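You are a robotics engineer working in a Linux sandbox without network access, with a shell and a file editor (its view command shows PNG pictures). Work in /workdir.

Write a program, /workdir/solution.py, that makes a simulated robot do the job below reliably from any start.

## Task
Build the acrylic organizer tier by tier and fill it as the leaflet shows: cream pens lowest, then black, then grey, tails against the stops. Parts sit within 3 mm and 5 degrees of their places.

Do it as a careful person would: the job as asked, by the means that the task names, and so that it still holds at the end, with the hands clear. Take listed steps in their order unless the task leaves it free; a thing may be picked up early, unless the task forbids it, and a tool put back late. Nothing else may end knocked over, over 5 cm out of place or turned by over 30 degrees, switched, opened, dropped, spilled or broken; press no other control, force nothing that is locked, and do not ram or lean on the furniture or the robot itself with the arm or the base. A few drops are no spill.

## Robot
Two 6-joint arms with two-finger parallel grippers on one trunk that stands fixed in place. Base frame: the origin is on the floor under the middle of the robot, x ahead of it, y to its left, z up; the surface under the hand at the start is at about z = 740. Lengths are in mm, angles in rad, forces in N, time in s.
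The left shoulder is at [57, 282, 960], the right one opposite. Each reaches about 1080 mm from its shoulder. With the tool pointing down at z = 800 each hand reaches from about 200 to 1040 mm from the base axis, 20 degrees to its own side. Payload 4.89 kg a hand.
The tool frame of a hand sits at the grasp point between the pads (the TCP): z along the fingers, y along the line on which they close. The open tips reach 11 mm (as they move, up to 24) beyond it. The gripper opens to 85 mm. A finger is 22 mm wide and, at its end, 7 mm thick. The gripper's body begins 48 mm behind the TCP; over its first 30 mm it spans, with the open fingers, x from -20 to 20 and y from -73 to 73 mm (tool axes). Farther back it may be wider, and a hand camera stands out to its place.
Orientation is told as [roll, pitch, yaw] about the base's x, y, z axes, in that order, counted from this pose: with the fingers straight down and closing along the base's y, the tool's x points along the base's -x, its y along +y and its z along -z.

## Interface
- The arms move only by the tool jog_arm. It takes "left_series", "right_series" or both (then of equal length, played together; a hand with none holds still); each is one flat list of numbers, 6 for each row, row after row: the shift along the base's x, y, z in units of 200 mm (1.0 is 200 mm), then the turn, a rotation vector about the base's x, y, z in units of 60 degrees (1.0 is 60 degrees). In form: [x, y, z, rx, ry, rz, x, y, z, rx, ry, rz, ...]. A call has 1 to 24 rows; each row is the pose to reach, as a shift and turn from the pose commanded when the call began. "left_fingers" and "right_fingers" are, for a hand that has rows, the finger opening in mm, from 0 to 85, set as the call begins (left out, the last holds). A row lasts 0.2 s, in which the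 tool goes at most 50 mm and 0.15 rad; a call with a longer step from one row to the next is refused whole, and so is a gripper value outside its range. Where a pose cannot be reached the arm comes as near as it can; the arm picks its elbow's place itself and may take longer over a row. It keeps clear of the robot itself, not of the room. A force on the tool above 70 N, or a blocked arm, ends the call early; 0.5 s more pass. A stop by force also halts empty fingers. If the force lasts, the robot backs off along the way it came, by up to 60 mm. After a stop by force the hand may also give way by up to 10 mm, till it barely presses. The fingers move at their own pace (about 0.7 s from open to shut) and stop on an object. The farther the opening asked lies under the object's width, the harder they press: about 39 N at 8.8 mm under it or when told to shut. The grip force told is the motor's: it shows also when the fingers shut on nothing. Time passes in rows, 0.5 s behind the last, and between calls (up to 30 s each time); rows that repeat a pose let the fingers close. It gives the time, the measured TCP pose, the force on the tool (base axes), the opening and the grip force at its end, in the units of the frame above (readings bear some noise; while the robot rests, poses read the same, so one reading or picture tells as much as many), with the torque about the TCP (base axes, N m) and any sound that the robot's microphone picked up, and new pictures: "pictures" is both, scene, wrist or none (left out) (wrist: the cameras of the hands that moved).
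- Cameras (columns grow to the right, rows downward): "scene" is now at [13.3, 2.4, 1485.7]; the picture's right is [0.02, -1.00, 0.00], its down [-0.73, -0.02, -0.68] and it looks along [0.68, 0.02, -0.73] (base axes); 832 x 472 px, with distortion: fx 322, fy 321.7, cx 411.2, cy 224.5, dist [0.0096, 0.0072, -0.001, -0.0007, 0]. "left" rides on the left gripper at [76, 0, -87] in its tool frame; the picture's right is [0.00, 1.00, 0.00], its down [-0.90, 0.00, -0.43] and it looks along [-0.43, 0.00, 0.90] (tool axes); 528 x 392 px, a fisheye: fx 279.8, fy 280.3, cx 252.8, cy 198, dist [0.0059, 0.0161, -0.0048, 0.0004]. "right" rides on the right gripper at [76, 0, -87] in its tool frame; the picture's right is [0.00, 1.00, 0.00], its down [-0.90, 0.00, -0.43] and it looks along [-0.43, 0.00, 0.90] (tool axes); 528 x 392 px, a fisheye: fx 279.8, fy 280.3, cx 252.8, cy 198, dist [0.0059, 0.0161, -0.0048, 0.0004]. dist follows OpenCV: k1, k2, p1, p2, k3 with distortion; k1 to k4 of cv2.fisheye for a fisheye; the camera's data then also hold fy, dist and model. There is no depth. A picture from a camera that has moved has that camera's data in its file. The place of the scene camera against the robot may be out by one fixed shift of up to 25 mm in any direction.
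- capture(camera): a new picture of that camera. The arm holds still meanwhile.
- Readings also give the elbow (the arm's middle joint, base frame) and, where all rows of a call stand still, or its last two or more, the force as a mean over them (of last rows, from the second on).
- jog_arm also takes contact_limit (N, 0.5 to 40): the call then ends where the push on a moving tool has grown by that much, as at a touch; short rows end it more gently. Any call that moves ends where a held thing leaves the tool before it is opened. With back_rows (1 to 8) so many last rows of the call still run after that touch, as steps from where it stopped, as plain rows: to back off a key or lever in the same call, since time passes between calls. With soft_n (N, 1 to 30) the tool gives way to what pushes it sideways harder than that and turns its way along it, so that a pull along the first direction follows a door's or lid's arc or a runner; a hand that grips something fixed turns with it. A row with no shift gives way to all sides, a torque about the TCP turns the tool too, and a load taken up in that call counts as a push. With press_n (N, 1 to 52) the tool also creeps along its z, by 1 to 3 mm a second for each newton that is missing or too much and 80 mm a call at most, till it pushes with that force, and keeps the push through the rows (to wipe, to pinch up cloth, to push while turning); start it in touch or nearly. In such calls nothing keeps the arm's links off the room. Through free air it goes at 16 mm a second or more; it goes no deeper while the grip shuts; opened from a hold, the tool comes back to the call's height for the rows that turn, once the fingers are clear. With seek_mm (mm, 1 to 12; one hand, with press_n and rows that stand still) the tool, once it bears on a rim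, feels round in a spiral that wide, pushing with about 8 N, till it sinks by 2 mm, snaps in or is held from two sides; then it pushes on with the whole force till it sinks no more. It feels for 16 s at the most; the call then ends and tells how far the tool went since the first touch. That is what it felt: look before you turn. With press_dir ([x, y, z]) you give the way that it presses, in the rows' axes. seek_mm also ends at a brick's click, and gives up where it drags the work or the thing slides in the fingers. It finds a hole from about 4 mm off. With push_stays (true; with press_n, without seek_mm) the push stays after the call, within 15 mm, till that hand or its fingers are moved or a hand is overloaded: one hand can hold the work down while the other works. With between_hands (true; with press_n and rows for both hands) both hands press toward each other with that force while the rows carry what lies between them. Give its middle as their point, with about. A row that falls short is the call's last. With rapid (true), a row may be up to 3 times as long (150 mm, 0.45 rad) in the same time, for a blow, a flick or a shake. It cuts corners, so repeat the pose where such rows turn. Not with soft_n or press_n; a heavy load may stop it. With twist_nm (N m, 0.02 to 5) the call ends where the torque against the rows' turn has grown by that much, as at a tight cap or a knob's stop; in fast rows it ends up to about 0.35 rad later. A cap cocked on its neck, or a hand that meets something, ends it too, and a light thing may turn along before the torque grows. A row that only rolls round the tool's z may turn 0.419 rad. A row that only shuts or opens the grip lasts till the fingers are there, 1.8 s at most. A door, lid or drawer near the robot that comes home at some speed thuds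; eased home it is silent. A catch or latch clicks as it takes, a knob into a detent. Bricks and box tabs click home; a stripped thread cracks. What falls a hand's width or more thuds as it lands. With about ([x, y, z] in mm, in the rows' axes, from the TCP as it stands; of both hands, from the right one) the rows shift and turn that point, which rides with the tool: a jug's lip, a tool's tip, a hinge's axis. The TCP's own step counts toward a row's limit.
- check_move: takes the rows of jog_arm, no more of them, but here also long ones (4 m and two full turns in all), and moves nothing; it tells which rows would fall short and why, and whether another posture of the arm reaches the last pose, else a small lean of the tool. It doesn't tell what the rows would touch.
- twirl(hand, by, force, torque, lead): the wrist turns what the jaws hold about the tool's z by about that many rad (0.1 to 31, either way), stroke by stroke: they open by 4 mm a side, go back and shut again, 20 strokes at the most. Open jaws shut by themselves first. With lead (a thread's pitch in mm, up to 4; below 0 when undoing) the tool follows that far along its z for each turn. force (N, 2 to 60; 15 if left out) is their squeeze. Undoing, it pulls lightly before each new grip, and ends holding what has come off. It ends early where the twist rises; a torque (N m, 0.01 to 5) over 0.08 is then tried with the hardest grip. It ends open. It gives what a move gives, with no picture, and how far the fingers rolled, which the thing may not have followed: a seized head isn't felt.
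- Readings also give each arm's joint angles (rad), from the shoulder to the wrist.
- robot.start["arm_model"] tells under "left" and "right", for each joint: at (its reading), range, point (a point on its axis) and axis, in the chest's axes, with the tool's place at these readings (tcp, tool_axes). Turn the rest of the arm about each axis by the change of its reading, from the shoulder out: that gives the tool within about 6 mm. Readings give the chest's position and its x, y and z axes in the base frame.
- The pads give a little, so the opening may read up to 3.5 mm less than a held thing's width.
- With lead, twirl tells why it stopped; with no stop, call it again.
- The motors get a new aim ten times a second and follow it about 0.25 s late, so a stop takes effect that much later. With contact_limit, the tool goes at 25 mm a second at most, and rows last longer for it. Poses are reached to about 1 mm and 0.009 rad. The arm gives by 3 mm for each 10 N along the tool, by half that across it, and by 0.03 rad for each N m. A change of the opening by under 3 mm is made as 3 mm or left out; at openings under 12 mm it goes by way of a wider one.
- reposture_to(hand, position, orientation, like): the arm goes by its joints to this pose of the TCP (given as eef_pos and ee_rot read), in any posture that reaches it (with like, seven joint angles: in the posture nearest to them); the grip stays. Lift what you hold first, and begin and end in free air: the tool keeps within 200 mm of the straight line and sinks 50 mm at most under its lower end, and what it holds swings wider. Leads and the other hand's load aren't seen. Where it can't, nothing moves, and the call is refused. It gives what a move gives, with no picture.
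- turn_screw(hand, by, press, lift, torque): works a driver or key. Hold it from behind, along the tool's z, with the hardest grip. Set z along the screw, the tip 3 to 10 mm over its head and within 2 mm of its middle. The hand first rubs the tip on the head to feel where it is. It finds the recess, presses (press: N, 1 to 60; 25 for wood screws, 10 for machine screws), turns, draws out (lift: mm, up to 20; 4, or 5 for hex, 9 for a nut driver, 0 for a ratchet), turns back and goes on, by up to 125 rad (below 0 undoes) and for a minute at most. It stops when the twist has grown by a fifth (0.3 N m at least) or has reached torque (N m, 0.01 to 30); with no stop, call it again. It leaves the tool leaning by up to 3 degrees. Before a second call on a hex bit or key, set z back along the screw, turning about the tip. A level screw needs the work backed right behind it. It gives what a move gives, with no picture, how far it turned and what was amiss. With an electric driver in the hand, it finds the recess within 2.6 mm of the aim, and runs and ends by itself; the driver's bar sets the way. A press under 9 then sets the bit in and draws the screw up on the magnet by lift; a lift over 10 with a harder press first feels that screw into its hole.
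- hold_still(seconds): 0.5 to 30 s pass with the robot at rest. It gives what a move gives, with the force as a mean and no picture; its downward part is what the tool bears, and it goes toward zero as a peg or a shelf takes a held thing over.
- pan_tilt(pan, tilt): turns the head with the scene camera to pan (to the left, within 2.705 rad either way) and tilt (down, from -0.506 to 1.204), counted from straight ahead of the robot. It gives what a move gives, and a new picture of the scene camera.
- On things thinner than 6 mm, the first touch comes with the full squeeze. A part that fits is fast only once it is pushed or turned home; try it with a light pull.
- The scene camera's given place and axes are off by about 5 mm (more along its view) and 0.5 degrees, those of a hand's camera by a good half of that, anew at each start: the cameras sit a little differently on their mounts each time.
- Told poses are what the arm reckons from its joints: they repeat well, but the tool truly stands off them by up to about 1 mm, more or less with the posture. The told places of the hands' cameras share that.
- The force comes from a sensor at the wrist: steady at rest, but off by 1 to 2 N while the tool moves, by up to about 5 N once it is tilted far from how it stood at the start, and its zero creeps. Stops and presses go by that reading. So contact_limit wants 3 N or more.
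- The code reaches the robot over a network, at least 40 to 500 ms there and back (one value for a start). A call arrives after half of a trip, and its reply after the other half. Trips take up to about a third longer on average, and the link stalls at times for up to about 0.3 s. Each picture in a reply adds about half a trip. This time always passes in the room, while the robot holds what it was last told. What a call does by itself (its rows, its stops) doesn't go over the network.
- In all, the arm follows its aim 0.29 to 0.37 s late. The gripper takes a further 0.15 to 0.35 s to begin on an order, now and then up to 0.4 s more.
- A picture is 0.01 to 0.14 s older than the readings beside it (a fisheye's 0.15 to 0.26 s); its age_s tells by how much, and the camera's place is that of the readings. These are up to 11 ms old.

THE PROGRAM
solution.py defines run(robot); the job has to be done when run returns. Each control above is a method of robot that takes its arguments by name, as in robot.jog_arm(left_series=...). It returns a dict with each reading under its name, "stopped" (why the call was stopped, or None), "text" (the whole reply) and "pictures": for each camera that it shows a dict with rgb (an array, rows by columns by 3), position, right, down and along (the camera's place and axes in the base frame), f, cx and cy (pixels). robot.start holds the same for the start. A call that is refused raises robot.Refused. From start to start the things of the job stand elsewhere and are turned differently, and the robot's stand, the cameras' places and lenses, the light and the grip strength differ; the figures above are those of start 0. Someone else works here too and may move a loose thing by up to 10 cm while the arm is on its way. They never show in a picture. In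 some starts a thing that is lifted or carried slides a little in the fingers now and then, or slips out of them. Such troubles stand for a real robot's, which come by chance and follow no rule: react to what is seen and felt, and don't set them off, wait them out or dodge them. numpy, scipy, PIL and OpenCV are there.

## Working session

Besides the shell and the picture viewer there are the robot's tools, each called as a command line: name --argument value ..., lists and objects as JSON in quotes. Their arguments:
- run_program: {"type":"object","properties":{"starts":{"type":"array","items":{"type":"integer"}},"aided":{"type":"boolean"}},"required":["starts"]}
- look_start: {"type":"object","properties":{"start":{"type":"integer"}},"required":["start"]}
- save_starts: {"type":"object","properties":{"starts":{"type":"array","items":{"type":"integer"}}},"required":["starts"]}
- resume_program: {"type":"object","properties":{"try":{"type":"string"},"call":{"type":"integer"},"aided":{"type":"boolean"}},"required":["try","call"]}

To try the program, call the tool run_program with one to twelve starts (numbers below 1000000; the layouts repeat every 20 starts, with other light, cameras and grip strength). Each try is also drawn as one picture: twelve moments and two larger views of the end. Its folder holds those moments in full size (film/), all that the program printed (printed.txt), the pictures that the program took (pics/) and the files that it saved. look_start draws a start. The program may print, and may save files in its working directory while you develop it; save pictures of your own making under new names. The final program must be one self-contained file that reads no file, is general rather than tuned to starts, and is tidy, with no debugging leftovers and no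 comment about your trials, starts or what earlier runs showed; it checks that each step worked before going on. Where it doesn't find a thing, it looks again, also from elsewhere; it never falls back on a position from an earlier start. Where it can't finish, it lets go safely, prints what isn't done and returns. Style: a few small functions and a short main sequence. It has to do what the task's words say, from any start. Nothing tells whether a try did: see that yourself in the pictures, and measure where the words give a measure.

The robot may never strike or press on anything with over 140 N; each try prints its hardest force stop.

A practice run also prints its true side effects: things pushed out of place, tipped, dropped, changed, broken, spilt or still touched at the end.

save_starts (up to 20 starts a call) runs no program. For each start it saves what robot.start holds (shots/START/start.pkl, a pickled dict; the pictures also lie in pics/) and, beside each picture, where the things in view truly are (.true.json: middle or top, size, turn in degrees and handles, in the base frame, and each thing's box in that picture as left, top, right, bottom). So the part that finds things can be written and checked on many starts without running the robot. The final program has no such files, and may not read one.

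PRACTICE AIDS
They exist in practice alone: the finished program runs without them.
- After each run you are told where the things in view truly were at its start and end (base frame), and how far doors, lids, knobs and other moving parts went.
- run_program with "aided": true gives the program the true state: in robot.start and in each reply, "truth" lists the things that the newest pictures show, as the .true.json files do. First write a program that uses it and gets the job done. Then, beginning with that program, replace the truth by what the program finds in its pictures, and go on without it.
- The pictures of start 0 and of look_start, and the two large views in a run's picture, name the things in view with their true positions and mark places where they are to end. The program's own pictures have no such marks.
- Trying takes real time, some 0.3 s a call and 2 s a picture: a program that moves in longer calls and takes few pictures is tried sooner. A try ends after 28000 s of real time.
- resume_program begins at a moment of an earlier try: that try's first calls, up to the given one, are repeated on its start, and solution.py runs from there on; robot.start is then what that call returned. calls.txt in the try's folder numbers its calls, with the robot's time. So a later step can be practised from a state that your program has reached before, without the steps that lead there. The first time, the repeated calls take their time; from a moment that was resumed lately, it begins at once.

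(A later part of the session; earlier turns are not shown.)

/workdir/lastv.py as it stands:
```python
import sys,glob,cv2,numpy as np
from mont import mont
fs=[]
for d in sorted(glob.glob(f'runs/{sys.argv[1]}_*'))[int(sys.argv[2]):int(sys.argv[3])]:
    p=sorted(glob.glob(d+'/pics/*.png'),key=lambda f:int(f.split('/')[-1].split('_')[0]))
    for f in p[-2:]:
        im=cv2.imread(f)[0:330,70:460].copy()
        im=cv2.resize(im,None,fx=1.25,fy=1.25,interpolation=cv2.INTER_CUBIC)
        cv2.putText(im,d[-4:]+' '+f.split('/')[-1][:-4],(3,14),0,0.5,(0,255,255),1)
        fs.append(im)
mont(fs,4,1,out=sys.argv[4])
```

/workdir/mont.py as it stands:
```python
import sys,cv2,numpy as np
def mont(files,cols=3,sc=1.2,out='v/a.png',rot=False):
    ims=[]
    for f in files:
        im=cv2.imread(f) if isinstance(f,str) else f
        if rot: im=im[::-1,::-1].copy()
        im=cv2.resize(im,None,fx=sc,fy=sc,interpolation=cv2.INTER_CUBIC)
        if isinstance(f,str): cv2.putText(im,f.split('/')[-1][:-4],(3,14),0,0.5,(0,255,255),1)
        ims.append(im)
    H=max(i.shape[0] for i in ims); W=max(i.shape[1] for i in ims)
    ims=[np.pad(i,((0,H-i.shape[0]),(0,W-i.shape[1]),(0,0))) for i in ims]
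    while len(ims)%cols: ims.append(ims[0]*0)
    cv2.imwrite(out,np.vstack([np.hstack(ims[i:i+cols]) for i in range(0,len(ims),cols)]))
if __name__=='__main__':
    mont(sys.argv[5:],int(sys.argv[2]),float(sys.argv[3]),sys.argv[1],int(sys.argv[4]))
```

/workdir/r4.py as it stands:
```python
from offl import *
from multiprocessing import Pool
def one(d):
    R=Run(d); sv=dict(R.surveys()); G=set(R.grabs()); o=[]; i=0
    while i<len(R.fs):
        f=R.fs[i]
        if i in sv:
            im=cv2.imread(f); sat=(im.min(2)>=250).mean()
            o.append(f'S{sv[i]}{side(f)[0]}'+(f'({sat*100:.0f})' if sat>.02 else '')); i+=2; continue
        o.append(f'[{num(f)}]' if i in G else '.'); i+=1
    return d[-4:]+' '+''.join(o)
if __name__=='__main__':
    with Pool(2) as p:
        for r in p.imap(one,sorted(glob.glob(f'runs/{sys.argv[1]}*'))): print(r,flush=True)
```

run_program --starts '[8000,8001,8002,8003,8004,8005,8006,8007,8008,8009,8010,8011]'

```text
start 8000: the program ran to its end; ended at 1445 s after 637 calls; force stops 0; side effects: none; picture: runs/033_start8000/film.png
truly, at the start (base frame, mm): organizer base middle [698.0, 79.0, 760.0], turned -180.0 degrees; sign pen middle [610.0, -243.0, 756.0], turned 92.0 degrees; sign pen middle [762.0, -153.0, 756.0], turned -88.0 degrees; sign pen middle [768.0, -293.0, 756.0], turned 92.0 degrees; sign pen middle [607.0, -187.0, 756.0], turned 92.0 degrees; acrylic riser middle [613.0, 272.0, 769.0], turned -91.0 degrees; acrylic riser middle [749.0, 269.0, 769.0], turned -91.0 degrees; acrylic pen rest middle [616.0, 380.0, 757.0], turned -91.0 degrees; technical pen middle [606.0, -159.0, 756.0], turned 92.0 degrees; technical pen middle [764.0, -209.0, 756.0], turned 92.0 degrees; technical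 pen middle [611.0, -271.0, 756.0], turned -88.0 degrees; technical pen middle [767.0, -265.0, 756.0], turned 92.0 degrees; acrylic riser middle [612.0, 236.0, 769.0], turned -91.0 degrees; acrylic riser middle [748.0, 233.0, 769.0], turned -91.0 degrees; acrylic pen rest middle [752.0, 377.0, 757.0], turned -91.0 degrees; calligraphy pen middle [609.0, -215.0, 756.0], turned 92.0 degrees
truly, at the end (base frame, mm): organizer base middle [698.0, 78.0, 760.0], turned -180.0 degrees; sign pen middle [685.0, 96.0, 776.0], turned -1.0 degrees; sign pen middle [737.0, 96.0, 776.0], turned 0.0 degrees; sign pen middle [659.0, 96.0, 776.0], turned 0.0 degrees; sign pen middle [711.0, 96.0, 776.0], turned -1.0 degrees; acrylic riser middle [629.0, 77.0, 825.0], turned 0.0 degrees; acrylic riser middle [769.0, 77.0, 825.0], turned 0.0 degrees; acrylic pen rest middle [699.0, 77.0, 851.0], turned -180.0 degrees; technical pen middle [738.0, 95.0, 818.0], turned 0.0 degrees; technical pen middle [686.0, 95.0, 818.0], turned 0.0 degrees; technical pen middle [660.0, 95.0, 818.0], turned 1.0 degrees; technical pen middle [712.0, 95.0, 818.0], turned 0.0 degrees; acrylic riser middle [768.0, 78.0, 783.0], turned 0.0 degrees; acrylic riser middle [628.0, 77.0, 783.0], turned 0.0 degrees; acrylic pen rest middle [699.0, 77.0, 809.0], turned -180.0 degrees; calligraphy pen middle [738.0, 95.0, 860.0], turned 0.0 degrees

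start 8001: the program ran to its end; ended at 1128 s after 576 calls; force stops 0; side effects: none; picture: runs/033_start8001/film.png
truly, at the start (base frame, mm): organizer base middle [506.0, 180.0, 760.0], turned 23.0 degrees; sign pen middle [450.0, -131.0, 756.0], turned 87.0 degrees; sign pen middle [610.0, -56.0, 756.0], turned -93.0 degrees; sign pen middle [602.0, -196.0, 756.0], turned 87.0 degrees; sign pen middle [453.0, -75.0, 756.0], turned 87.0 degrees; acrylic riser middle [482.0, 411.0, 769.0], turned -89.0 degrees; acrylic riser middle [618.0, 412.0, 769.0], turned -89.0 degrees; acrylic pen rest middle [481.0, 519.0, 757.0], turned -89.0 degrees; technical pen middle [455.0, -47.0, 756.0], turned 87.0 degrees; technical pen middle [607.0, -112.0, 756.0], turned 87.0 degrees; technical pen middle [448.0, -159.0, 756.0], turned -93.0 degrees; technical pen middle [604.0, -168.0, 756.0], turned 87.0 degrees; acrylic riser middle [483.0, 375.0, 769.0], turned -89.0 degrees; acrylic riser middle [619.0, 376.0, 769.0], turned -89.0 degrees; acrylic pen rest middle [617.0, 520.0, 757.0], turned -89.0 degrees; calligraphy pen middle [451.0, -103.0, 756.0], turned 87.0 degrees
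truly, at the end (base frame, mm): organizer base middle [505.0, 182.0, 760.0], turned 23.0 degrees; sign pen middle [523.0, 170.0, 776.0], turned -157.0 degrees; sign pen middle [499.0, 160.0, 776.0], turned -157.0 degrees; sign pen middle [548.0, 180.0, 776.0], turned -157.0 degrees; sign pen middle [476.0, 150.0, 776.0], turned -158.0 degrees; acrylic riser middle [439.0, 155.0, 825.0], turned -157.0 degrees; acrylic riser middle [568.0, 210.0, 825.0], turned -157.0 degrees; acrylic pen rest middle [504.0, 182.0, 809.0], turned 23.0 degrees; technical pen middle [475.0, 150.0, 818.0], turned -158.0 degrees; technical pen middle [499.0, 160.0, 818.0], turned -156.0 degrees; technical pen middle [523.0, 170.0, 818.0], turned -158.0 degrees; technical pen middle [547.0, 180.0, 818.0], turned -156.0 degrees; acrylic riser middle [440.0, 155.0, 783.0], turned -157.0 degrees; acrylic riser middle [569.0, 209.0, 783.0], turned -157.0 degrees; acrylic pen rest middle [503.0, 183.0, 851.0], turned 23.0 degrees; calligraphy pen middle [475.0, 151.0, 860.0], turned -158.0 degrees

start 8002: the program ran to its end; ended at 1129 s after 597 calls; force stops 0; side effects: none; picture: runs/033_start8002/film.png
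truly, at the start (base frame, mm): organizer base middle [587.0, 101.0, 760.0], turned -104.0 degrees; sign pen middle [508.0, -144.0, 756.0], turned 82.0 degrees; sign pen middle [674.0, -82.0, 756.0], turned -98.0 degrees; sign pen middle [655.0, -220.0, 756.0], turned 82.0 degrees; sign pen middle [515.0, -88.0, 756.0], turned 82.0 degrees; acrylic riser middle [539.0, 364.0, 769.0], turned -90.0 degrees; acrylic riser middle [675.0, 363.0, 769.0], turned -90.0 degrees; acrylic pen rest middle [539.0, 472.0, 757.0], turned -90.0 degrees; technical pen middle [519.0, -61.0, 756.0], turned 82.0 degrees; technical pen middle [666.0, -137.0, 756.0], turned 82.0 degrees; technical pen middle [504.0, -172.0, 756.0], turned -98.0 degrees; technical pen middle [658.0, -193.0, 756.0], turned 82.0 degrees; acrylic riser middle [539.0, 328.0, 769.0], turned -90.0 degrees; acrylic riser middle [675.0, 327.0, 769.0], turned -90.0 degrees; acrylic pen rest middle [675.0, 471.0, 757.0], turned -90.0 degrees; calligraphy pen middle [511.0, -116.0, 756.0], turned 82.0 degrees
truly, at the end (base frame, mm): organizer base middle [589.0, 102.0, 760.0], turned -104.0 degrees; sign pen middle [568.0, 94.0, 776.0], turned 77.0 degrees; sign pen middle [574.0, 118.0, 776.0], turned 75.0 degrees; sign pen middle [562.0, 69.0, 776.0], turned 76.0 degrees; sign pen middle [580.0, 144.0, 776.0], turned 76.0 degrees; acrylic riser middle [606.0, 169.0, 825.0], turned -103.0 degrees; acrylic riser middle [574.0, 34.0, 825.0], turned -103.0 degrees; acrylic pen rest middle [590.0, 102.0, 809.0], turned -103.0 degrees; technical pen middle [581.0, 143.0, 818.0], turned 75.0 degrees; technical pen middle [575.0, 118.0, 818.0], turned 76.0 degrees; technical pen middle [569.0, 94.0, 818.0], turned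 77.0 degrees; technical pen middle [563.0, 68.0, 818.0], turned 76.0 degrees; acrylic riser middle [606.0, 170.0, 783.0], turned -103.0 degrees; acrylic riser middle [573.0, 34.0, 783.0], turned -103.0 degrees; acrylic pen rest middle [590.0, 101.0, 851.0], turned -103.0 degrees; calligraphy pen middle [581.0, 143.0, 860.0], turned 77.0 degrees

start 8003: the program ran to its end; ended at 1062 s after 569 calls; force stops 0; side effects: none; picture: runs/033_start8003/film.png
truly, at the start (base frame, mm): organizer base middle [476.0, 123.0, 760.0], turned -76.0 degrees; sign pen middle [452.0, -169.0, 756.0], turned 86.0 degrees; sign pen middle [613.0, -96.0, 756.0], turned -94.0 degrees; sign pen middle [603.0, -236.0, 756.0], turned 86.0 degrees; sign pen middle [456.0, -113.0, 756.0], turned 86.0 degrees; acrylic riser middle [456.0, 377.0, 769.0], turned -95.0 degrees; acrylic riser middle [591.0, 364.0, 769.0], turned -95.0 degrees; acrylic pen rest middle [465.0, 484.0, 757.0], turned -95.0 degrees; technical pen middle [458.0, -85.0, 756.0], turned 86.0 degrees; technical pen middle [609.0, -152.0, 756.0], turned 86.0 degrees; technical pen middle [450.0, -197.0, 756.0], turned -94.0 degrees; technical pen middle [605.0, -208.0, 756.0], turned 86.0 degrees; acrylic riser middle [452.0, 341.0, 769.0], turned -95.0 degrees; acrylic riser middle [588.0, 329.0, 769.0], turned -95.0 degrees; acrylic pen rest middle [601.0, 472.0, 757.0], turned -95.0 degrees; calligraphy pen middle [454.0, -141.0, 756.0], turned 86.0 degrees
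truly, at the end (base frame, mm): organizer base middle [477.0, 124.0, 760.0], turned -76.0 degrees; sign pen middle [462.0, 107.0, 776.0], turned 104.0 degrees; sign pen middle [456.0, 133.0, 776.0], turned 104.0 degrees; sign pen middle [468.0, 82.0, 776.0], turned 103.0 degrees; sign pen middle [450.0, 158.0, 776.0], turned 101.0 degrees; acrylic riser middle [494.0, 57.0, 825.0], turned 104.0 degrees; acrylic riser middle [461.0, 192.0, 825.0], turned 104.0 degrees; acrylic pen rest middle [478.0, 125.0, 851.0], turned -76.0 degrees; technical pen middle [450.0, 158.0, 818.0], turned 104.0 degrees; technical pen middle [457.0, 133.0, 818.0], turned 103.0 degrees; technical pen middle [462.0, 108.0, 818.0], turned 104.0 degrees; technical pen middle [469.0, 83.0, 818.0], turned 105.0 degrees; acrylic riser middle [461.0, 192.0, 783.0], turned 104.0 degrees; acrylic riser middle [494.0, 56.0, 783.0], turned 103.0 degrees; acrylic pen rest middle [477.0, 124.0, 809.0], turned -76.0 degrees; calligraphy pen middle [451.0, 159.0, 860.0], turned 106.0 degrees

start 8004: the program ran to its end; ended at 1113 s after 564 calls; force stops 0; side effects: none; picture: runs/033_start8004/film.png
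truly, at the start (base frame, mm): organizer base middle [463.0, -33.0, 760.0], turned -34.0 degrees; sign pen middle [405.0, -325.0, 756.0], turned 89.0 degrees; sign pen middle [562.0, -243.0, 756.0], turned -91.0 degrees; sign pen middle [561.0, -383.0, 756.0], turned 89.0 degrees; sign pen middle [406.0, -269.0, 756.0], turned 89.0 degrees; acrylic riser middle [427.0, 217.0, 769.0], turned -90.0 degrees; acrylic riser middle [563.0, 217.0, 769.0], turned -90.0 degrees; acrylic pen rest middle [427.0, 325.0, 757.0], turned -90.0 degrees; technical pen middle [406.0, -241.0, 756.0], turned 89.0 degrees; technical pen middle [562.0, -299.0, 756.0], turned 89.0 degrees; technical pen middle [405.0, -353.0, 756.0], turned -91.0 degrees; technical pen middle [561.0, -355.0, 756.0], turned 89.0 degrees; acrylic riser middle [427.0, 181.0, 769.0], turned -90.0 degrees; acrylic riser middle [563.0, 181.0, 769.0], turned -90.0 degrees; acrylic pen rest middle [563.0, 325.0, 757.0], turned -90.0 degrees; calligraphy pen middle [406.0, -297.0, 756.0], turned 89.0 degrees
truly, at the end (base frame, mm): organizer base middle [463.0, -32.0, 760.0], turned -34.0 degrees; sign pen middle [463.0, -55.0, 776.0], turned 148.0 degrees; sign pen middle [441.0, -40.0, 776.0], turned 146.0 degrees; sign pen middle [485.0, -70.0, 776.0], turned 145.0 degrees; sign pen middle [420.0, -26.0, 776.0], turned 145.0 degrees; acrylic riser middle [521.0, -71.0, 783.0], turned 147.0 degrees; acrylic riser middle [521.0, -70.0, 825.0], turned 147.0 degrees; acrylic pen rest middle [463.0, -32.0, 809.0], turned -33.0 degrees; technical pen middle [420.0, -26.0, 818.0], turned 146.0 degrees; technical pen middle [442.0, -41.0, 818.0], turned 146.0 degrees; technical pen middle [464.0, -55.0, 818.0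], turned 145.0 degrees; technical pen middle [486.0, -69.0, 818.0], turned 146.0 degrees; acrylic riser middle [405.0, 6.0, 783.0], turned 147.0 degrees; acrylic riser middle [404.0, 6.0, 825.0], turned 147.0 degrees; acrylic pen rest middle [463.0, -32.0, 851.0], turned -33.0 degrees; calligraphy pen middle [442.0, -41.0, 860.0], turned 143.0 degrees

start 8005: the program ran to its end; ended at 1467 s after 622 calls; force stops 0; side effects: none; picture: runs/033_start8005/film.png
truly, at the start (base frame, mm): organizer base middle [666.0, 118.0, 760.0], turned -5.0 degrees; sign pen middle [511.0, -175.0, 756.0], turned 89.0 degrees; sign pen middle [669.0, -94.0, 756.0], turned -91.0 degrees; sign pen middle [666.0, -234.0, 756.0], turned 89.0 degrees; sign pen middle [512.0, -119.0, 756.0], turned 89.0 degrees; acrylic riser middle [542.0, 360.0, 769.0], turned -87.0 degrees; acrylic riser middle [678.0, 367.0, 769.0], turned -87.0 degrees; acrylic pen rest middle [537.0, 468.0, 757.0], turned -87.0 degrees; technical pen middle [513.0, -91.0, 756.0], turned 89.0 degrees; technical pen middle [668.0, -150.0, 756.0], turned 89.0 degrees; technical pen middle [510.0, -203.0, 756.0], turned -91.0 degrees; technical pen middle [666.0, -206.0, 756.0], turned 89.0 degrees; acrylic riser middle [544.0, 324.0, 769.0], turned -87.0 degrees; acrylic riser middle [680.0, 331.0, 769.0], turned -87.0 degrees; acrylic pen rest middle [672.0, 475.0, 757.0], turned -87.0 degrees; calligraphy pen middle [512.0, -147.0, 756.0], turned 89.0 degrees
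truly, at the end (base frame, mm): organizer base middle [664.0, 120.0, 760.0], turned -5.0 degrees; sign pen middle [675.0, 101.0, 776.0], turned 175.0 degrees; sign pen middle [623.0, 105.0, 776.0], turned 175.0 degrees; sign pen middle [701.0, 99.0, 776.0], turned 175.0 degrees; sign pen middle [649.0, 103.0, 776.0], turned 174.0 degrees; acrylic riser middle [594.0, 127.0, 825.0], turned 175.0 degrees; acrylic riser middle [733.0, 115.0, 825.0], turned 175.0 degrees; acrylic pen rest middle [663.0, 122.0, 851.0], turned -5.0 degrees; technical pen middle [623.0, 106.0, 818.0], turned 174.0 degrees; technical pen middle [649.0, 104.0, 818.0], turned 174.0 degrees; technical pen middle [701.0, 100.0, 818.0], turned 175.0 degrees; technical pen middle [674.0, 102.0, 818.0], turned 176.0 degrees; acrylic riser middle [594.0, 127.0, 783.0], turned 175.0 degrees; acrylic riser middle [733.0, 115.0, 783.0], turned 175.0 degrees; acrylic pen rest middle [663.0, 121.0, 809.0], turned -5.0 degrees; calligraphy pen middle [648.0, 105.0, 860.0], turned 175.0 degrees

start 8006: the program ran to its end; ended at 1183 s after 590 calls; force stops 0; side effects: none; picture: runs/033_start8006/film.png
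truly, at the start (base frame, mm): organizer base middle [568.0, 161.0, 760.0], turned -90.0 degrees; sign pen middle [498.0, -148.0, 756.0], turned 90.0 degrees; sign pen middle [654.0, -63.0, 756.0], turned -90.0 degrees; sign pen middle [655.0, -203.0, 756.0], turned 90.0 degrees; sign pen middle [498.0, -92.0, 756.0], turned 90.0 degrees; acrylic riser middle [527.0, 367.0, 769.0], turned -90.0 degrees; acrylic riser middle [663.0, 367.0, 769.0], turned -90.0 degrees; acrylic pen rest middle [527.0, 475.0, 757.0], turned -90.0 degrees; technical pen middle [498.0, -64.0, 756.0], turned 90.0 degrees; technical pen middle [654.0, -119.0, 756.0], turned 90.0 degrees; technical pen middle [499.0, -176.0, 756.0], turned -90.0 degrees; technical pen middle [655.0, -175.0, 756.0], turned 90.0 degrees; acrylic riser middle [527.0, 331.0, 769.0], turned -90.0 degrees; acrylic riser middle [663.0, 331.0, 769.0], turned -90.0 degrees; acrylic pen rest middle [663.0, 475.0, 757.0], turned -90.0 degrees; calligraphy pen middle [498.0, -120.0, 756.0], turned 90.0 degrees
truly, at the end (base frame, mm): organizer base middle [569.0, 163.0, 760.0], turned -90.0 degrees; sign pen middle [551.0, 150.0, 776.0], turned 89.0 degrees; sign pen middle [551.0, 175.0, 776.0], turned 88.0 degrees; sign pen middle [551.0, 124.0, 776.0], turned 90.0 degrees; sign pen middle [551.0, 201.0, 776.0], turned 90.0 degrees; acrylic riser middle [570.0, 233.0, 825.0], turned -91.0 degrees; acrylic riser middle [569.0, 93.0, 825.0], turned -91.0 degrees; acrylic pen rest middle [570.0, 164.0, 809.0], turned -90.0 degrees; technical pen middle [552.0, 203.0, 818.0], turned 89.0 degrees; technical pen middle [552.0, 177.0, 818.0], turned 87.0 degrees; technical pen middle [551.0, 124.0, 818.0], turned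 88.0 degrees; technical pen middle [552.0, 151.0, 818.0], turned 89.0 degrees; acrylic riser middle [570.0, 233.0, 783.0], turned -90.0 degrees; acrylic riser middle [569.0, 93.0, 783.0], turned -90.0 degrees; acrylic pen rest middle [570.0, 163.0, 851.0], turned -90.0 degrees; calligraphy pen middle [552.0, 202.0, 860.0], turned 88.0 degrees

start 8007: the program ran to its end; ended at 1121 s after 587 calls; force stops 0; side effects: none; picture: runs/033_start8007/film.png
truly, at the start (base frame, mm): organizer base middle [640.0, -13.0, 760.0], turned -105.0 degrees; sign pen middle [514.0, -309.0, 756.0], turned 88.0 degrees; sign pen middle [673.0, -231.0, 756.0], turned -92.0 degrees; sign pen middle [668.0, -371.0, 756.0], turned 88.0 degrees; sign pen middle [516.0, -253.0, 756.0], turned 88.0 degrees; acrylic riser middle [517.0, 208.0, 769.0], turned -87.0 degrees; acrylic riser middle [653.0, 216.0, 769.0], turned -87.0 degrees; acrylic pen rest middle [511.0, 316.0, 757.0], turned -87.0 degrees; technical pen middle [517.0, -225.0, 756.0], turned 88.0 degrees; technical pen middle [671.0, -287.0, 756.0], turned 88.0 degrees; technical pen middle [513.0, -337.0, 756.0], turned -92.0 degrees; technical pen middle [669.0, -343.0, 756.0], turned 88.0 degrees; acrylic riser middle [519.0, 172.0, 769.0], turned -87.0 degrees; acrylic riser middle [655.0, 180.0, 769.0], turned -87.0 degrees; acrylic pen rest middle [647.0, 324.0, 757.0], turned -87.0 degrees; calligraphy pen middle [515.0, -281.0, 756.0], turned 88.0 degrees
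truly, at the end (base frame, mm): organizer base middle [640.0, -13.0, 760.0], turned -104.0 degrees; sign pen middle [620.0, -20.0, 776.0], turned 75.0 degrees; sign pen middle [631.0, 30.0, 776.0], turned 75.0 degrees; sign pen middle [613.0, -46.0, 776.0], turned 76.0 degrees; sign pen middle [626.0, 5.0, 776.0], turned 76.0 degrees; acrylic riser middle [624.0, -80.0, 825.0], turned -105.0 degrees; acrylic riser middle [624.0, -80.0, 783.0], turned -104.0 degrees; acrylic pen rest middle [642.0, -13.0, 809.0], turned -104.0 degrees; technical pen middle [633.0, 29.0, 818.0], turned 75.0 degrees; technical pen middle [627.0, 4.0, 818.0], turned 75.0 degrees; technical pen middle [613.0, -45.0, 818.0], turned 76.0 degrees; technical pen middle [621.0, -20.0, 818.0], turned 76.0 degrees; acrylic riser middle [659.0, 55.0, 825.0], turned -105.0 degrees; acrylic riser middle [658.0, 55.0, 783.0], turned -104.0 degrees; acrylic pen rest middle [642.0, -12.0, 851.0], turned -105.0 degrees; calligraphy pen middle [634.0, 30.0, 860.0], turned 74.0 degrees

start 8008: the program ran to its end; ended at 1138 s after 584 calls; force stops 0; side effects: none; picture: runs/033_start8008/film.png
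truly, at the start (base frame, mm): organizer base middle [566.0, -19.0, 760.0], turned -175.0 degrees; sign pen middle [512.0, -312.0, 756.0], turned 89.0 degrees; sign pen middle [670.0, -232.0, 756.0], turned -91.0 degrees; sign pen middle [667.0, -372.0, 756.0], turned 89.0 degrees; sign pen middle [513.0, -256.0, 756.0], turned 89.0 degrees; acrylic riser middle [531.0, 218.0, 769.0], turned -91.0 degrees; acrylic riser middle [667.0, 216.0, 769.0], turned -91.0 degrees; acrylic pen rest middle [533.0, 326.0, 757.0], turned -91.0 degrees; technical pen middle [514.0, -228.0, 756.0], turned 89.0 degrees; technical pen middle [669.0, -288.0, 756.0], turned 89.0 degrees; technical pen middle [512.0, -340.0, 756.0], turned -91.0 degrees; technical pen middle [668.0, -344.0, 756.0], turned 89.0 degrees; acrylic riser middle [531.0, 182.0, 769.0], turned -91.0 degrees; acrylic riser middle [667.0, 180.0, 769.0], turned -91.0 degrees; acrylic pen rest middle [669.0, 324.0, 757.0], turned -91.0 degrees; calligraphy pen middle [513.0, -284.0, 756.0], turned 89.0 degrees
truly, at the end (base frame, mm): organizer base middle [567.0, -19.0, 760.0], turned -175.0 degrees; sign pen middle [553.0, -2.0, 776.0], turned 5.0 degrees; sign pen middle [579.0, 1.0, 776.0], turned 5.0 degrees; sign pen middle [527.0, -4.0, 776.0], turned 5.0 degrees; sign pen middle [605.0, 3.0, 776.0], turned 5.0 degrees; acrylic riser middle [637.0, -14.0, 825.0], turned 4.0 degrees; acrylic riser middle [498.0, -24.0, 825.0], turned 5.0 degrees; acrylic pen rest middle [567.0, -19.0, 851.0], turned -176.0 degrees; technical pen middle [605.0, 2.0, 818.0], turned 4.0 degrees; technical pen middle [579.0, 0.0, 818.0], turned 3.0 degrees; technical pen middle [553.0, -1.0, 818.0], turned 4.0 degrees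; technical pen middle [527.0, -3.0, 818.0], turned 4.0 degrees; acrylic riser middle [637.0, -14.0, 783.0], turned 4.0 degrees; acrylic riser middle [497.0, -24.0, 783.0], turned 5.0 degrees; acrylic pen rest middle [567.0, -19.0, 809.0], turned -176.0 degrees; calligraphy pen middle [605.0, 2.0, 860.0], turned 3.0 degrees

start 8009: the program ran to its end; ended at 1120 s after 587 calls; force stops 0; side effects: none; picture: runs/033_start8009/film.png
truly, at the start (base frame, mm): organizer base middle [562.0, 151.0, 760.0], turned -105.0 degrees; sign pen middle [409.0, -196.0, 756.0], turned 97.0 degrees; sign pen middle [554.0, -94.0, 756.0], turned -83.0 degrees; sign pen middle [571.0, -233.0, 756.0], turned 97.0 degrees; sign pen middle [403.0, -140.0, 756.0], turned 97.0 degrees; acrylic riser middle [427.0, 367.0, 769.0], turned -90.0 degrees; acrylic riser middle [563.0, 367.0, 769.0], turned -90.0 degrees; acrylic pen rest middle [427.0, 475.0, 757.0], turned -90.0 degrees; technical pen middle [399.0, -112.0, 756.0], turned 97.0 degrees; technical pen middle [561.0, -150.0, 756.0], turned 97.0 degrees; technical pen middle [413.0, -224.0, 756.0], turned -83.0 degrees; technical pen middle [568.0, -205.0, 756.0], turned 97.0 degrees; acrylic riser middle [427.0, 331.0, 769.0], turned -90.0 degrees; acrylic riser middle [563.0, 331.0, 769.0], turned -90.0 degrees; acrylic pen rest middle [563.0, 475.0, 757.0], turned -90.0 degrees; calligraphy pen middle [406.0, -168.0, 756.0], turned 97.0 degrees
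truly, at the end (base frame, mm): organizer base middle [564.0, 151.0, 760.0], turned -105.0 degrees; sign pen middle [543.0, 143.0, 776.0], turned 74.0 degrees; sign pen middle [556.0, 193.0, 776.0], turned 75.0 degrees; sign pen middle [536.0, 118.0, 776.0], turned 74.0 degrees; sign pen middle [549.0, 168.0, 776.0], turned 75.0 degrees; acrylic riser middle [546.0, 83.0, 825.0], turned -105.0 degrees; acrylic riser middle [546.0, 83.0, 783.0], turned -105.0 degrees; acrylic pen rest middle [565.0, 150.0, 851.0], turned -105.0 degrees; technical pen middle [557.0, 193.0, 818.0], turned 74.0 degrees; technical pen middle [550.0, 168.0, 818.0], turned 74.0 degrees; technical pen middle [537.0, 117.0, 818.0], turned 74.0 degrees; technical pen middle [544.0, 143.0, 818.0], turned 75.0 degrees; acrylic riser middle [583.0, 218.0, 825.0], turned -105.0 degrees; acrylic riser middle [582.0, 218.0, 783.0], turned -105.0 degrees; acrylic pen rest middle [565.0, 150.0, 809.0], turned -105.0 degrees; calligraphy pen middle [544.0, 142.0, 860.0], turned 76.0 degrees

start 8010: the program ran to its end; ended at 1052 s after 553 calls; force stops 0; side effects: none; picture: runs/033_start8010/film.png
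truly, at the start (base frame, mm): organizer base middle [479.0, 64.0, 760.0], turned 7.0 degrees; sign pen middle [470.0, -282.0, 756.0], turned 92.0 degrees; sign pen middle [623.0, -193.0, 756.0], turned -88.0 degrees; sign pen middle [627.0, -333.0, 756.0], turned 92.0 degrees; sign pen middle [468.0, -226.0, 756.0], turned 92.0 degrees; acrylic riser middle [464.0, 281.0, 769.0], turned -97.0 degrees; acrylic riser middle [599.0, 264.0, 769.0], turned -97.0 degrees; acrylic pen rest middle [477.0, 389.0, 757.0], turned -97.0 degrees; technical pen middle [467.0, -198.0, 756.0], turned 92.0 degrees; technical pen middle [624.0, -249.0, 756.0], turned 92.0 degrees; technical pen middle [471.0, -310.0, 756.0], turned -88.0 degrees; technical pen middle [626.0, -305.0, 756.0], turned 92.0 degrees; acrylic riser middle [459.0, 246.0, 769.0], turned -97.0 degrees; acrylic riser middle [594.0, 229.0, 769.0], turned -97.0 degrees; acrylic pen rest middle [612.0, 371.0, 757.0], turned -97.0 degrees; calligraphy pen middle [469.0, -254.0, 756.0], turned 92.0 degrees
truly, at the end (base frame, mm): organizer base middle [478.0, 66.0, 760.0], turned 7.0 degrees; sign pen middle [492.0, 49.0, 776.0], turned -172.0 degrees; sign pen middle [467.0, 44.0, 776.0], turned -174.0 degrees; sign pen middle [518.0, 52.0, 776.0], turned -173.0 degrees; sign pen middle [441.0, 43.0, 776.0], turned -171.0 degrees; acrylic riser middle [546.0, 75.0, 825.0], turned -173.0 degrees; acrylic riser middle [407.0, 58.0, 825.0], turned -173.0 degrees; acrylic pen rest middle [476.0, 67.0, 851.0], turned 7.0 degrees; technical pen middle [440.0, 44.0, 818.0], turned -174.0 degrees; technical pen middle [466.0, 47.0, 818.0], turned -174.0 degrees; technical pen middle [491.0, 50.0, 818.0], turned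 -174.0 degrees; technical pen middle [517.0, 53.0, 818.0], turned -174.0 degrees; acrylic riser middle [408.0, 58.0, 783.0], turned -173.0 degrees; acrylic riser middle [547.0, 74.0, 783.0], turned -173.0 degrees; acrylic pen rest middle [477.0, 67.0, 809.0], turned 7.0 degrees; calligraphy pen middle [439.0, 44.0, 860.0], turned -174.0 degrees

start 8011: the program ran to its end; ended at 1561 s after 639 calls; force stops 0; side effects: none; picture: runs/033_start8011/film.png
truly, at the start (base frame, mm): organizer base middle [571.0, 57.0, 760.0], turned 119.0 degrees; sign pen middle [470.0, -189.0, 756.0], turned 89.0 degrees; sign pen middle [627.0, -108.0, 756.0], turned -91.0 degrees; sign pen middle [625.0, -248.0, 756.0], turned 89.0 degrees; sign pen middle [470.0, -133.0, 756.0], turned 89.0 degrees; acrylic riser middle [473.0, 320.0, 769.0], turned -93.0 degrees; acrylic riser middle [609.0, 314.0, 769.0], turned -93.0 degrees; acrylic pen rest middle [478.0, 428.0, 757.0], turned -93.0 degrees; technical pen middle [471.0, -105.0, 756.0], turned 89.0 degrees; technical pen middle [626.0, -164.0, 756.0], turned 89.0 degrees; technical pen middle [469.0, -217.0, 756.0], turned -91.0 degrees; technical pen middle [625.0, -220.0, 756.0], turned 89.0 degrees; acrylic riser middle [472.0, 284.0, 769.0], turned -93.0 degrees; acrylic riser middle [607.0, 278.0, 769.0], turned -93.0 degrees; acrylic pen rest middle [614.0, 422.0, 757.0], turned -93.0 degrees; calligraphy pen middle [470.0, -161.0, 756.0], turned 89.0 degrees
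truly, at the end (base frame, mm): organizer base middle [506.0, 71.0, 760.0], turned 121.0 degrees; sign pen middle [529.0, 69.0, 776.0], turned -61.0 degrees; sign pen middle [516.0, 91.0, 776.0], turned -59.0 degrees; sign pen middle [502.0, 114.0, 776.0], turned -60.0 degrees; sign pen middle [542.0, 47.0, 776.0], turned -60.0 degrees; acrylic riser middle [541.0, 10.0, 825.0], turned -60.0 degrees; acrylic riser middle [470.0, 131.0, 825.0], turned -59.0 degrees; acrylic pen rest middle [506.0, 70.0, 851.0], turned 120.0 degrees; technical pen middle [542.0, 46.0, 818.0], turned -60.0 degrees; technical pen middle [529.0, 68.0, 818.0], turned -60.0 degrees; technical pen middle [515.0, 91.0, 818.0], turned -62.0 degrees; technical pen middle [502.0, 113.0, 818.0], turned -60.0 degrees; acrylic riser middle [542.0, 10.0, 783.0], turned -59.0 degrees; acrylic riser middle [471.0, 131.0, 783.0], turned -59.0 degrees; acrylic pen rest middle [506.0, 70.0, 809.0], turned 121.0 degrees; calligraphy pen middle [503.0, 113.0, 860.0], turned -60.0 degrees
```

```bash
cd /workdir && python3 lastv.py 033 0 6 v/a.png; python3 lastv.py 033 6 12 v/b.png; cat runs/033_*/printed.txt | head; SOL=v/cand.py python3 r4.py 033; for d in runs/033_*; do echo ${d: -4} $(grep -ci "thud\|left the tool\|blocked\|passed its limit" $d/calls.txt); done | paste -s; head -c 900 runs/033_start8011/calls.txt
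```

```text
8000 ...........S0l..[52]....[77]..S0r..[108].S0r...[136].S0r...[164].S0r.......[200].S0r.S0l..[233].S0l...[260]...S0l...[295].S1l.S1r..[325].S1r...........[369].S1r...[395].S1r...[421].S1r.S1l..[454].S1l...[480].S1l...[505].S2l.S2r..[535].S2r...[561].S2r...[587].S2r...[613].S2r.S2l..[646].S2l...[673].S2l
8001 ...........S0r..[52].S0r...[83].S0r...[111].S0r...[139].S0r.S0l..[173].S0l...[200].S0l...[227].S1l.S1r..[258].S1r...[285].S1r...[312].S1r...[339].S1r.S1l..[372].....S1l...[414].S1l...[440].S2l.S2r..[470].S2r...[496].S2r...[522].S2r...[548].S2r.S2l..[580].S2l...[606].S2l
8002 ...........S0r..[48].S0r...[78].S0r...[107].S0r....[138].S0r.S0l..[171].....S0l...[215]......S0l...[263].S1l.S1r(4)..[293].S1r(3)...[320].S1r...[347].S1r(3)...[375].S1r.S1l..[407].S1l...[433].S1l...[459].S2l.S2r(3)..[490].S2r...[516].S2r...[544].S2r...[570].S2r.S2l..[601].S2l...[626].S2l
8003 ...........S0r..[51].S0r...[82].S0r...[110].S0r...[138].S0r.S0l..[173].S0l(3)...[201].S0l(4)...[229].S1l(5).S1r(3)..[260].S1r...[286].S1r...[313].S1r...[342].S1r(3).S1l(3)..[374].S1l(4)...[401].S1l(4)...[428].S2l(6).S2r(5)..[459].S2r...[485].S2r...[511].S2r...[539].S2r.S2l(7)..[571].S2l(6)...[598].S2l(5)
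8004 ...........S0r(2)..[47].S0r...[76].S0r...[105].S0r...[133].S0r.S0l..[166].S0l...[193].S0l...[220].S1l....S1r..[258].S1r...[285].S1r...[311].S1r...[338].S1r.S1l..[370].S1l...[397]..S1l...[424].S2l(7)...S2r(12)..[458].S2r(2)...[484].S2r...[510].S2r...[536].S2r.S2l..[567].S2l...[593]..S2l
8005 ...........S0r..[52].S0r...[82].S0r...[111].S0r...[139].S0r.S0l..[173].............S0l...[251].S0l...[278].S1l.S1r..[309].S1r...[335].S1r...[362].S1r...[388].S1r.S1l..[420].S1l...[447].S1l...[473].S2l.S2r..[503].S2r...[529].S2r...[555].S2r...[581].S2r.S2l..[612]......S2l...[658].S2l
8006 ...........S0l..[52]..S0r..[83].S0r...[111].S0r...[141].S0r...[169].S0r.S0l..[202].S0l...[229].S0l...[256].S1l(7).S1r..[287].S1r...[313].S1r...[340].S1r...[366].S1r.S1l..[401].S1l...[427].S1l...[453].S2l(8).S2r..[483].S2r...[509].S2r...[537].S2r...[563].S2r.S2l(6)..[595].S2l...[622].S2l
8007 ...........S0l..[49]..S0r..[79].S0r...[110].S0r...[138].S0r...[166].S0r.S0l..[198].S0l...[225].S0l...[252].S1l.S1r..[283].S1r...[309].S1r...[336].S1r...[362].S1r.S1l..[397].S1l...[423].S1l...[449].S2l.S2r..[479].S2r...[505].S2r...[533].S2r...[559].S2r.S2l(2)..[592]..S2l...[618].S2l
8008 ...........S0l..[49]..S0r(2)..[79].S0r...[107].S0r...[135].S0r...[163].S0r.S0l..[196].S0l...[223].S0l...[249].S1l.S1r(6)..[281].S1r...[308].S1r(6)...[334].S1r...[360].S1r.S1l..[393].S1l...[419].S1l...[445].S2l.S2r(6)..[476].S2r...[503].S2r(3)...[529].S2r...[554].S2r.S2l..[586].S2l...[613].S2l
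8009 ...........S0l..[51]..S0r(2)..[82].S0r...[111].S0r...[139].S0r(3)...[167].S0r(3).S0l..[200].S0l...[227].S0l(6)...[254].S1l.S1r..[285].S1r(4)...[311].S1r(4)...[338].S1r...[364].S1r.S1l(5)..[397].S1l(2)...[424].S1l(9)...[450].S2l.S2r..[480].S2r(3)...[506].S2r...[533].S2r(10)...[559].S2r(10).S2l(4)..[591].S2l(6)...[616].S2l(10)
8010 ...........S0r..[47].S0r...[76].S0r...[105].S0r...[133].S0r.S0l..[167].S0l...[194].S0l(4)...[221].S1l(4).S1r..[252].S1r...[279].S1r...[305].S1r...[332].S1r.S1l(2)..[365].S1l(2)...[391].S1l(5)...[417].S2l(2).S2r..[447].S2r...[473].S2r...[499].S2r...[525].S2r.S2l..[556].S2l(4)...[582].S2l
8011 ................S0r..[64].S0r(2)...[94].S0r(4)...[121].S0r...[149]....S0l..[184].S0l(2)...[211].S0l...[238].S1l.S1r..[271].S1r...[298].S1r...[325].S1r...[351]....S1l..[386].S1l...[412].S1l(2)...[438].S2l.S2r..[470].S2r....[501].S2r....[530].S2r...................S2r..[617].S2r.S2l..[648].S2l(7)...[673].S2l
8000 0	8001 0	8002 0	8003 0	8004 0	8005 0	8006 0	8007 0	8008 0	8009 0	8010 0	8011 0
1 2.7 s jog_arm
2 5.1 s jog_arm
3 5.4 s capture
4 20.6 s jog_arm
5 20.9 s capture
6 25.5 s jog_arm
7 25.8 s capture
8 27.9 s jog_arm
9 28.1 s capture
10 32.6 s jog_arm
11 33.0 s capture
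12 65.2 s jog_arm
13 65.5 s capture
14 81.0 s jog_arm
15 81.4 s capture
16 85.9 s jog_arm
17 86.2 s capture
18 88.4 s jog_arm
19 88.7 s capture
20 93.2 s jog_arm
21 93.5 s capture
22 122.7 s jog_arm
23 126.0 s jog_arm
24 130.4 s jog_arm
25 130.8 s capture
26 135.3 s jog_arm
27 135.6 s capture
28 137.7 s jog_arm
29 138.0 s capture
30 142.6 s jog_arm
31 142.9 s capture
32 176.8 s jog_arm
33 177.1 s capture
34 182.3 s jog_arm
35 182.7 s capture
36 190.1 s jog_arm
37 190.4 s capture
38 192.3 s jog_arm
39 192.7 s capture
40 198.3 s jog_arm
41 199.9 s jog_arm
42 200.2 s capture
43 204.6 s jog_arm
44 206.8 s jog_arm
45 207.1 s capture
46 208.7 s jog_arm
47 211.5 s jog_arm
48 213.0 s jog_arm
49 213.4 s capture
50
```

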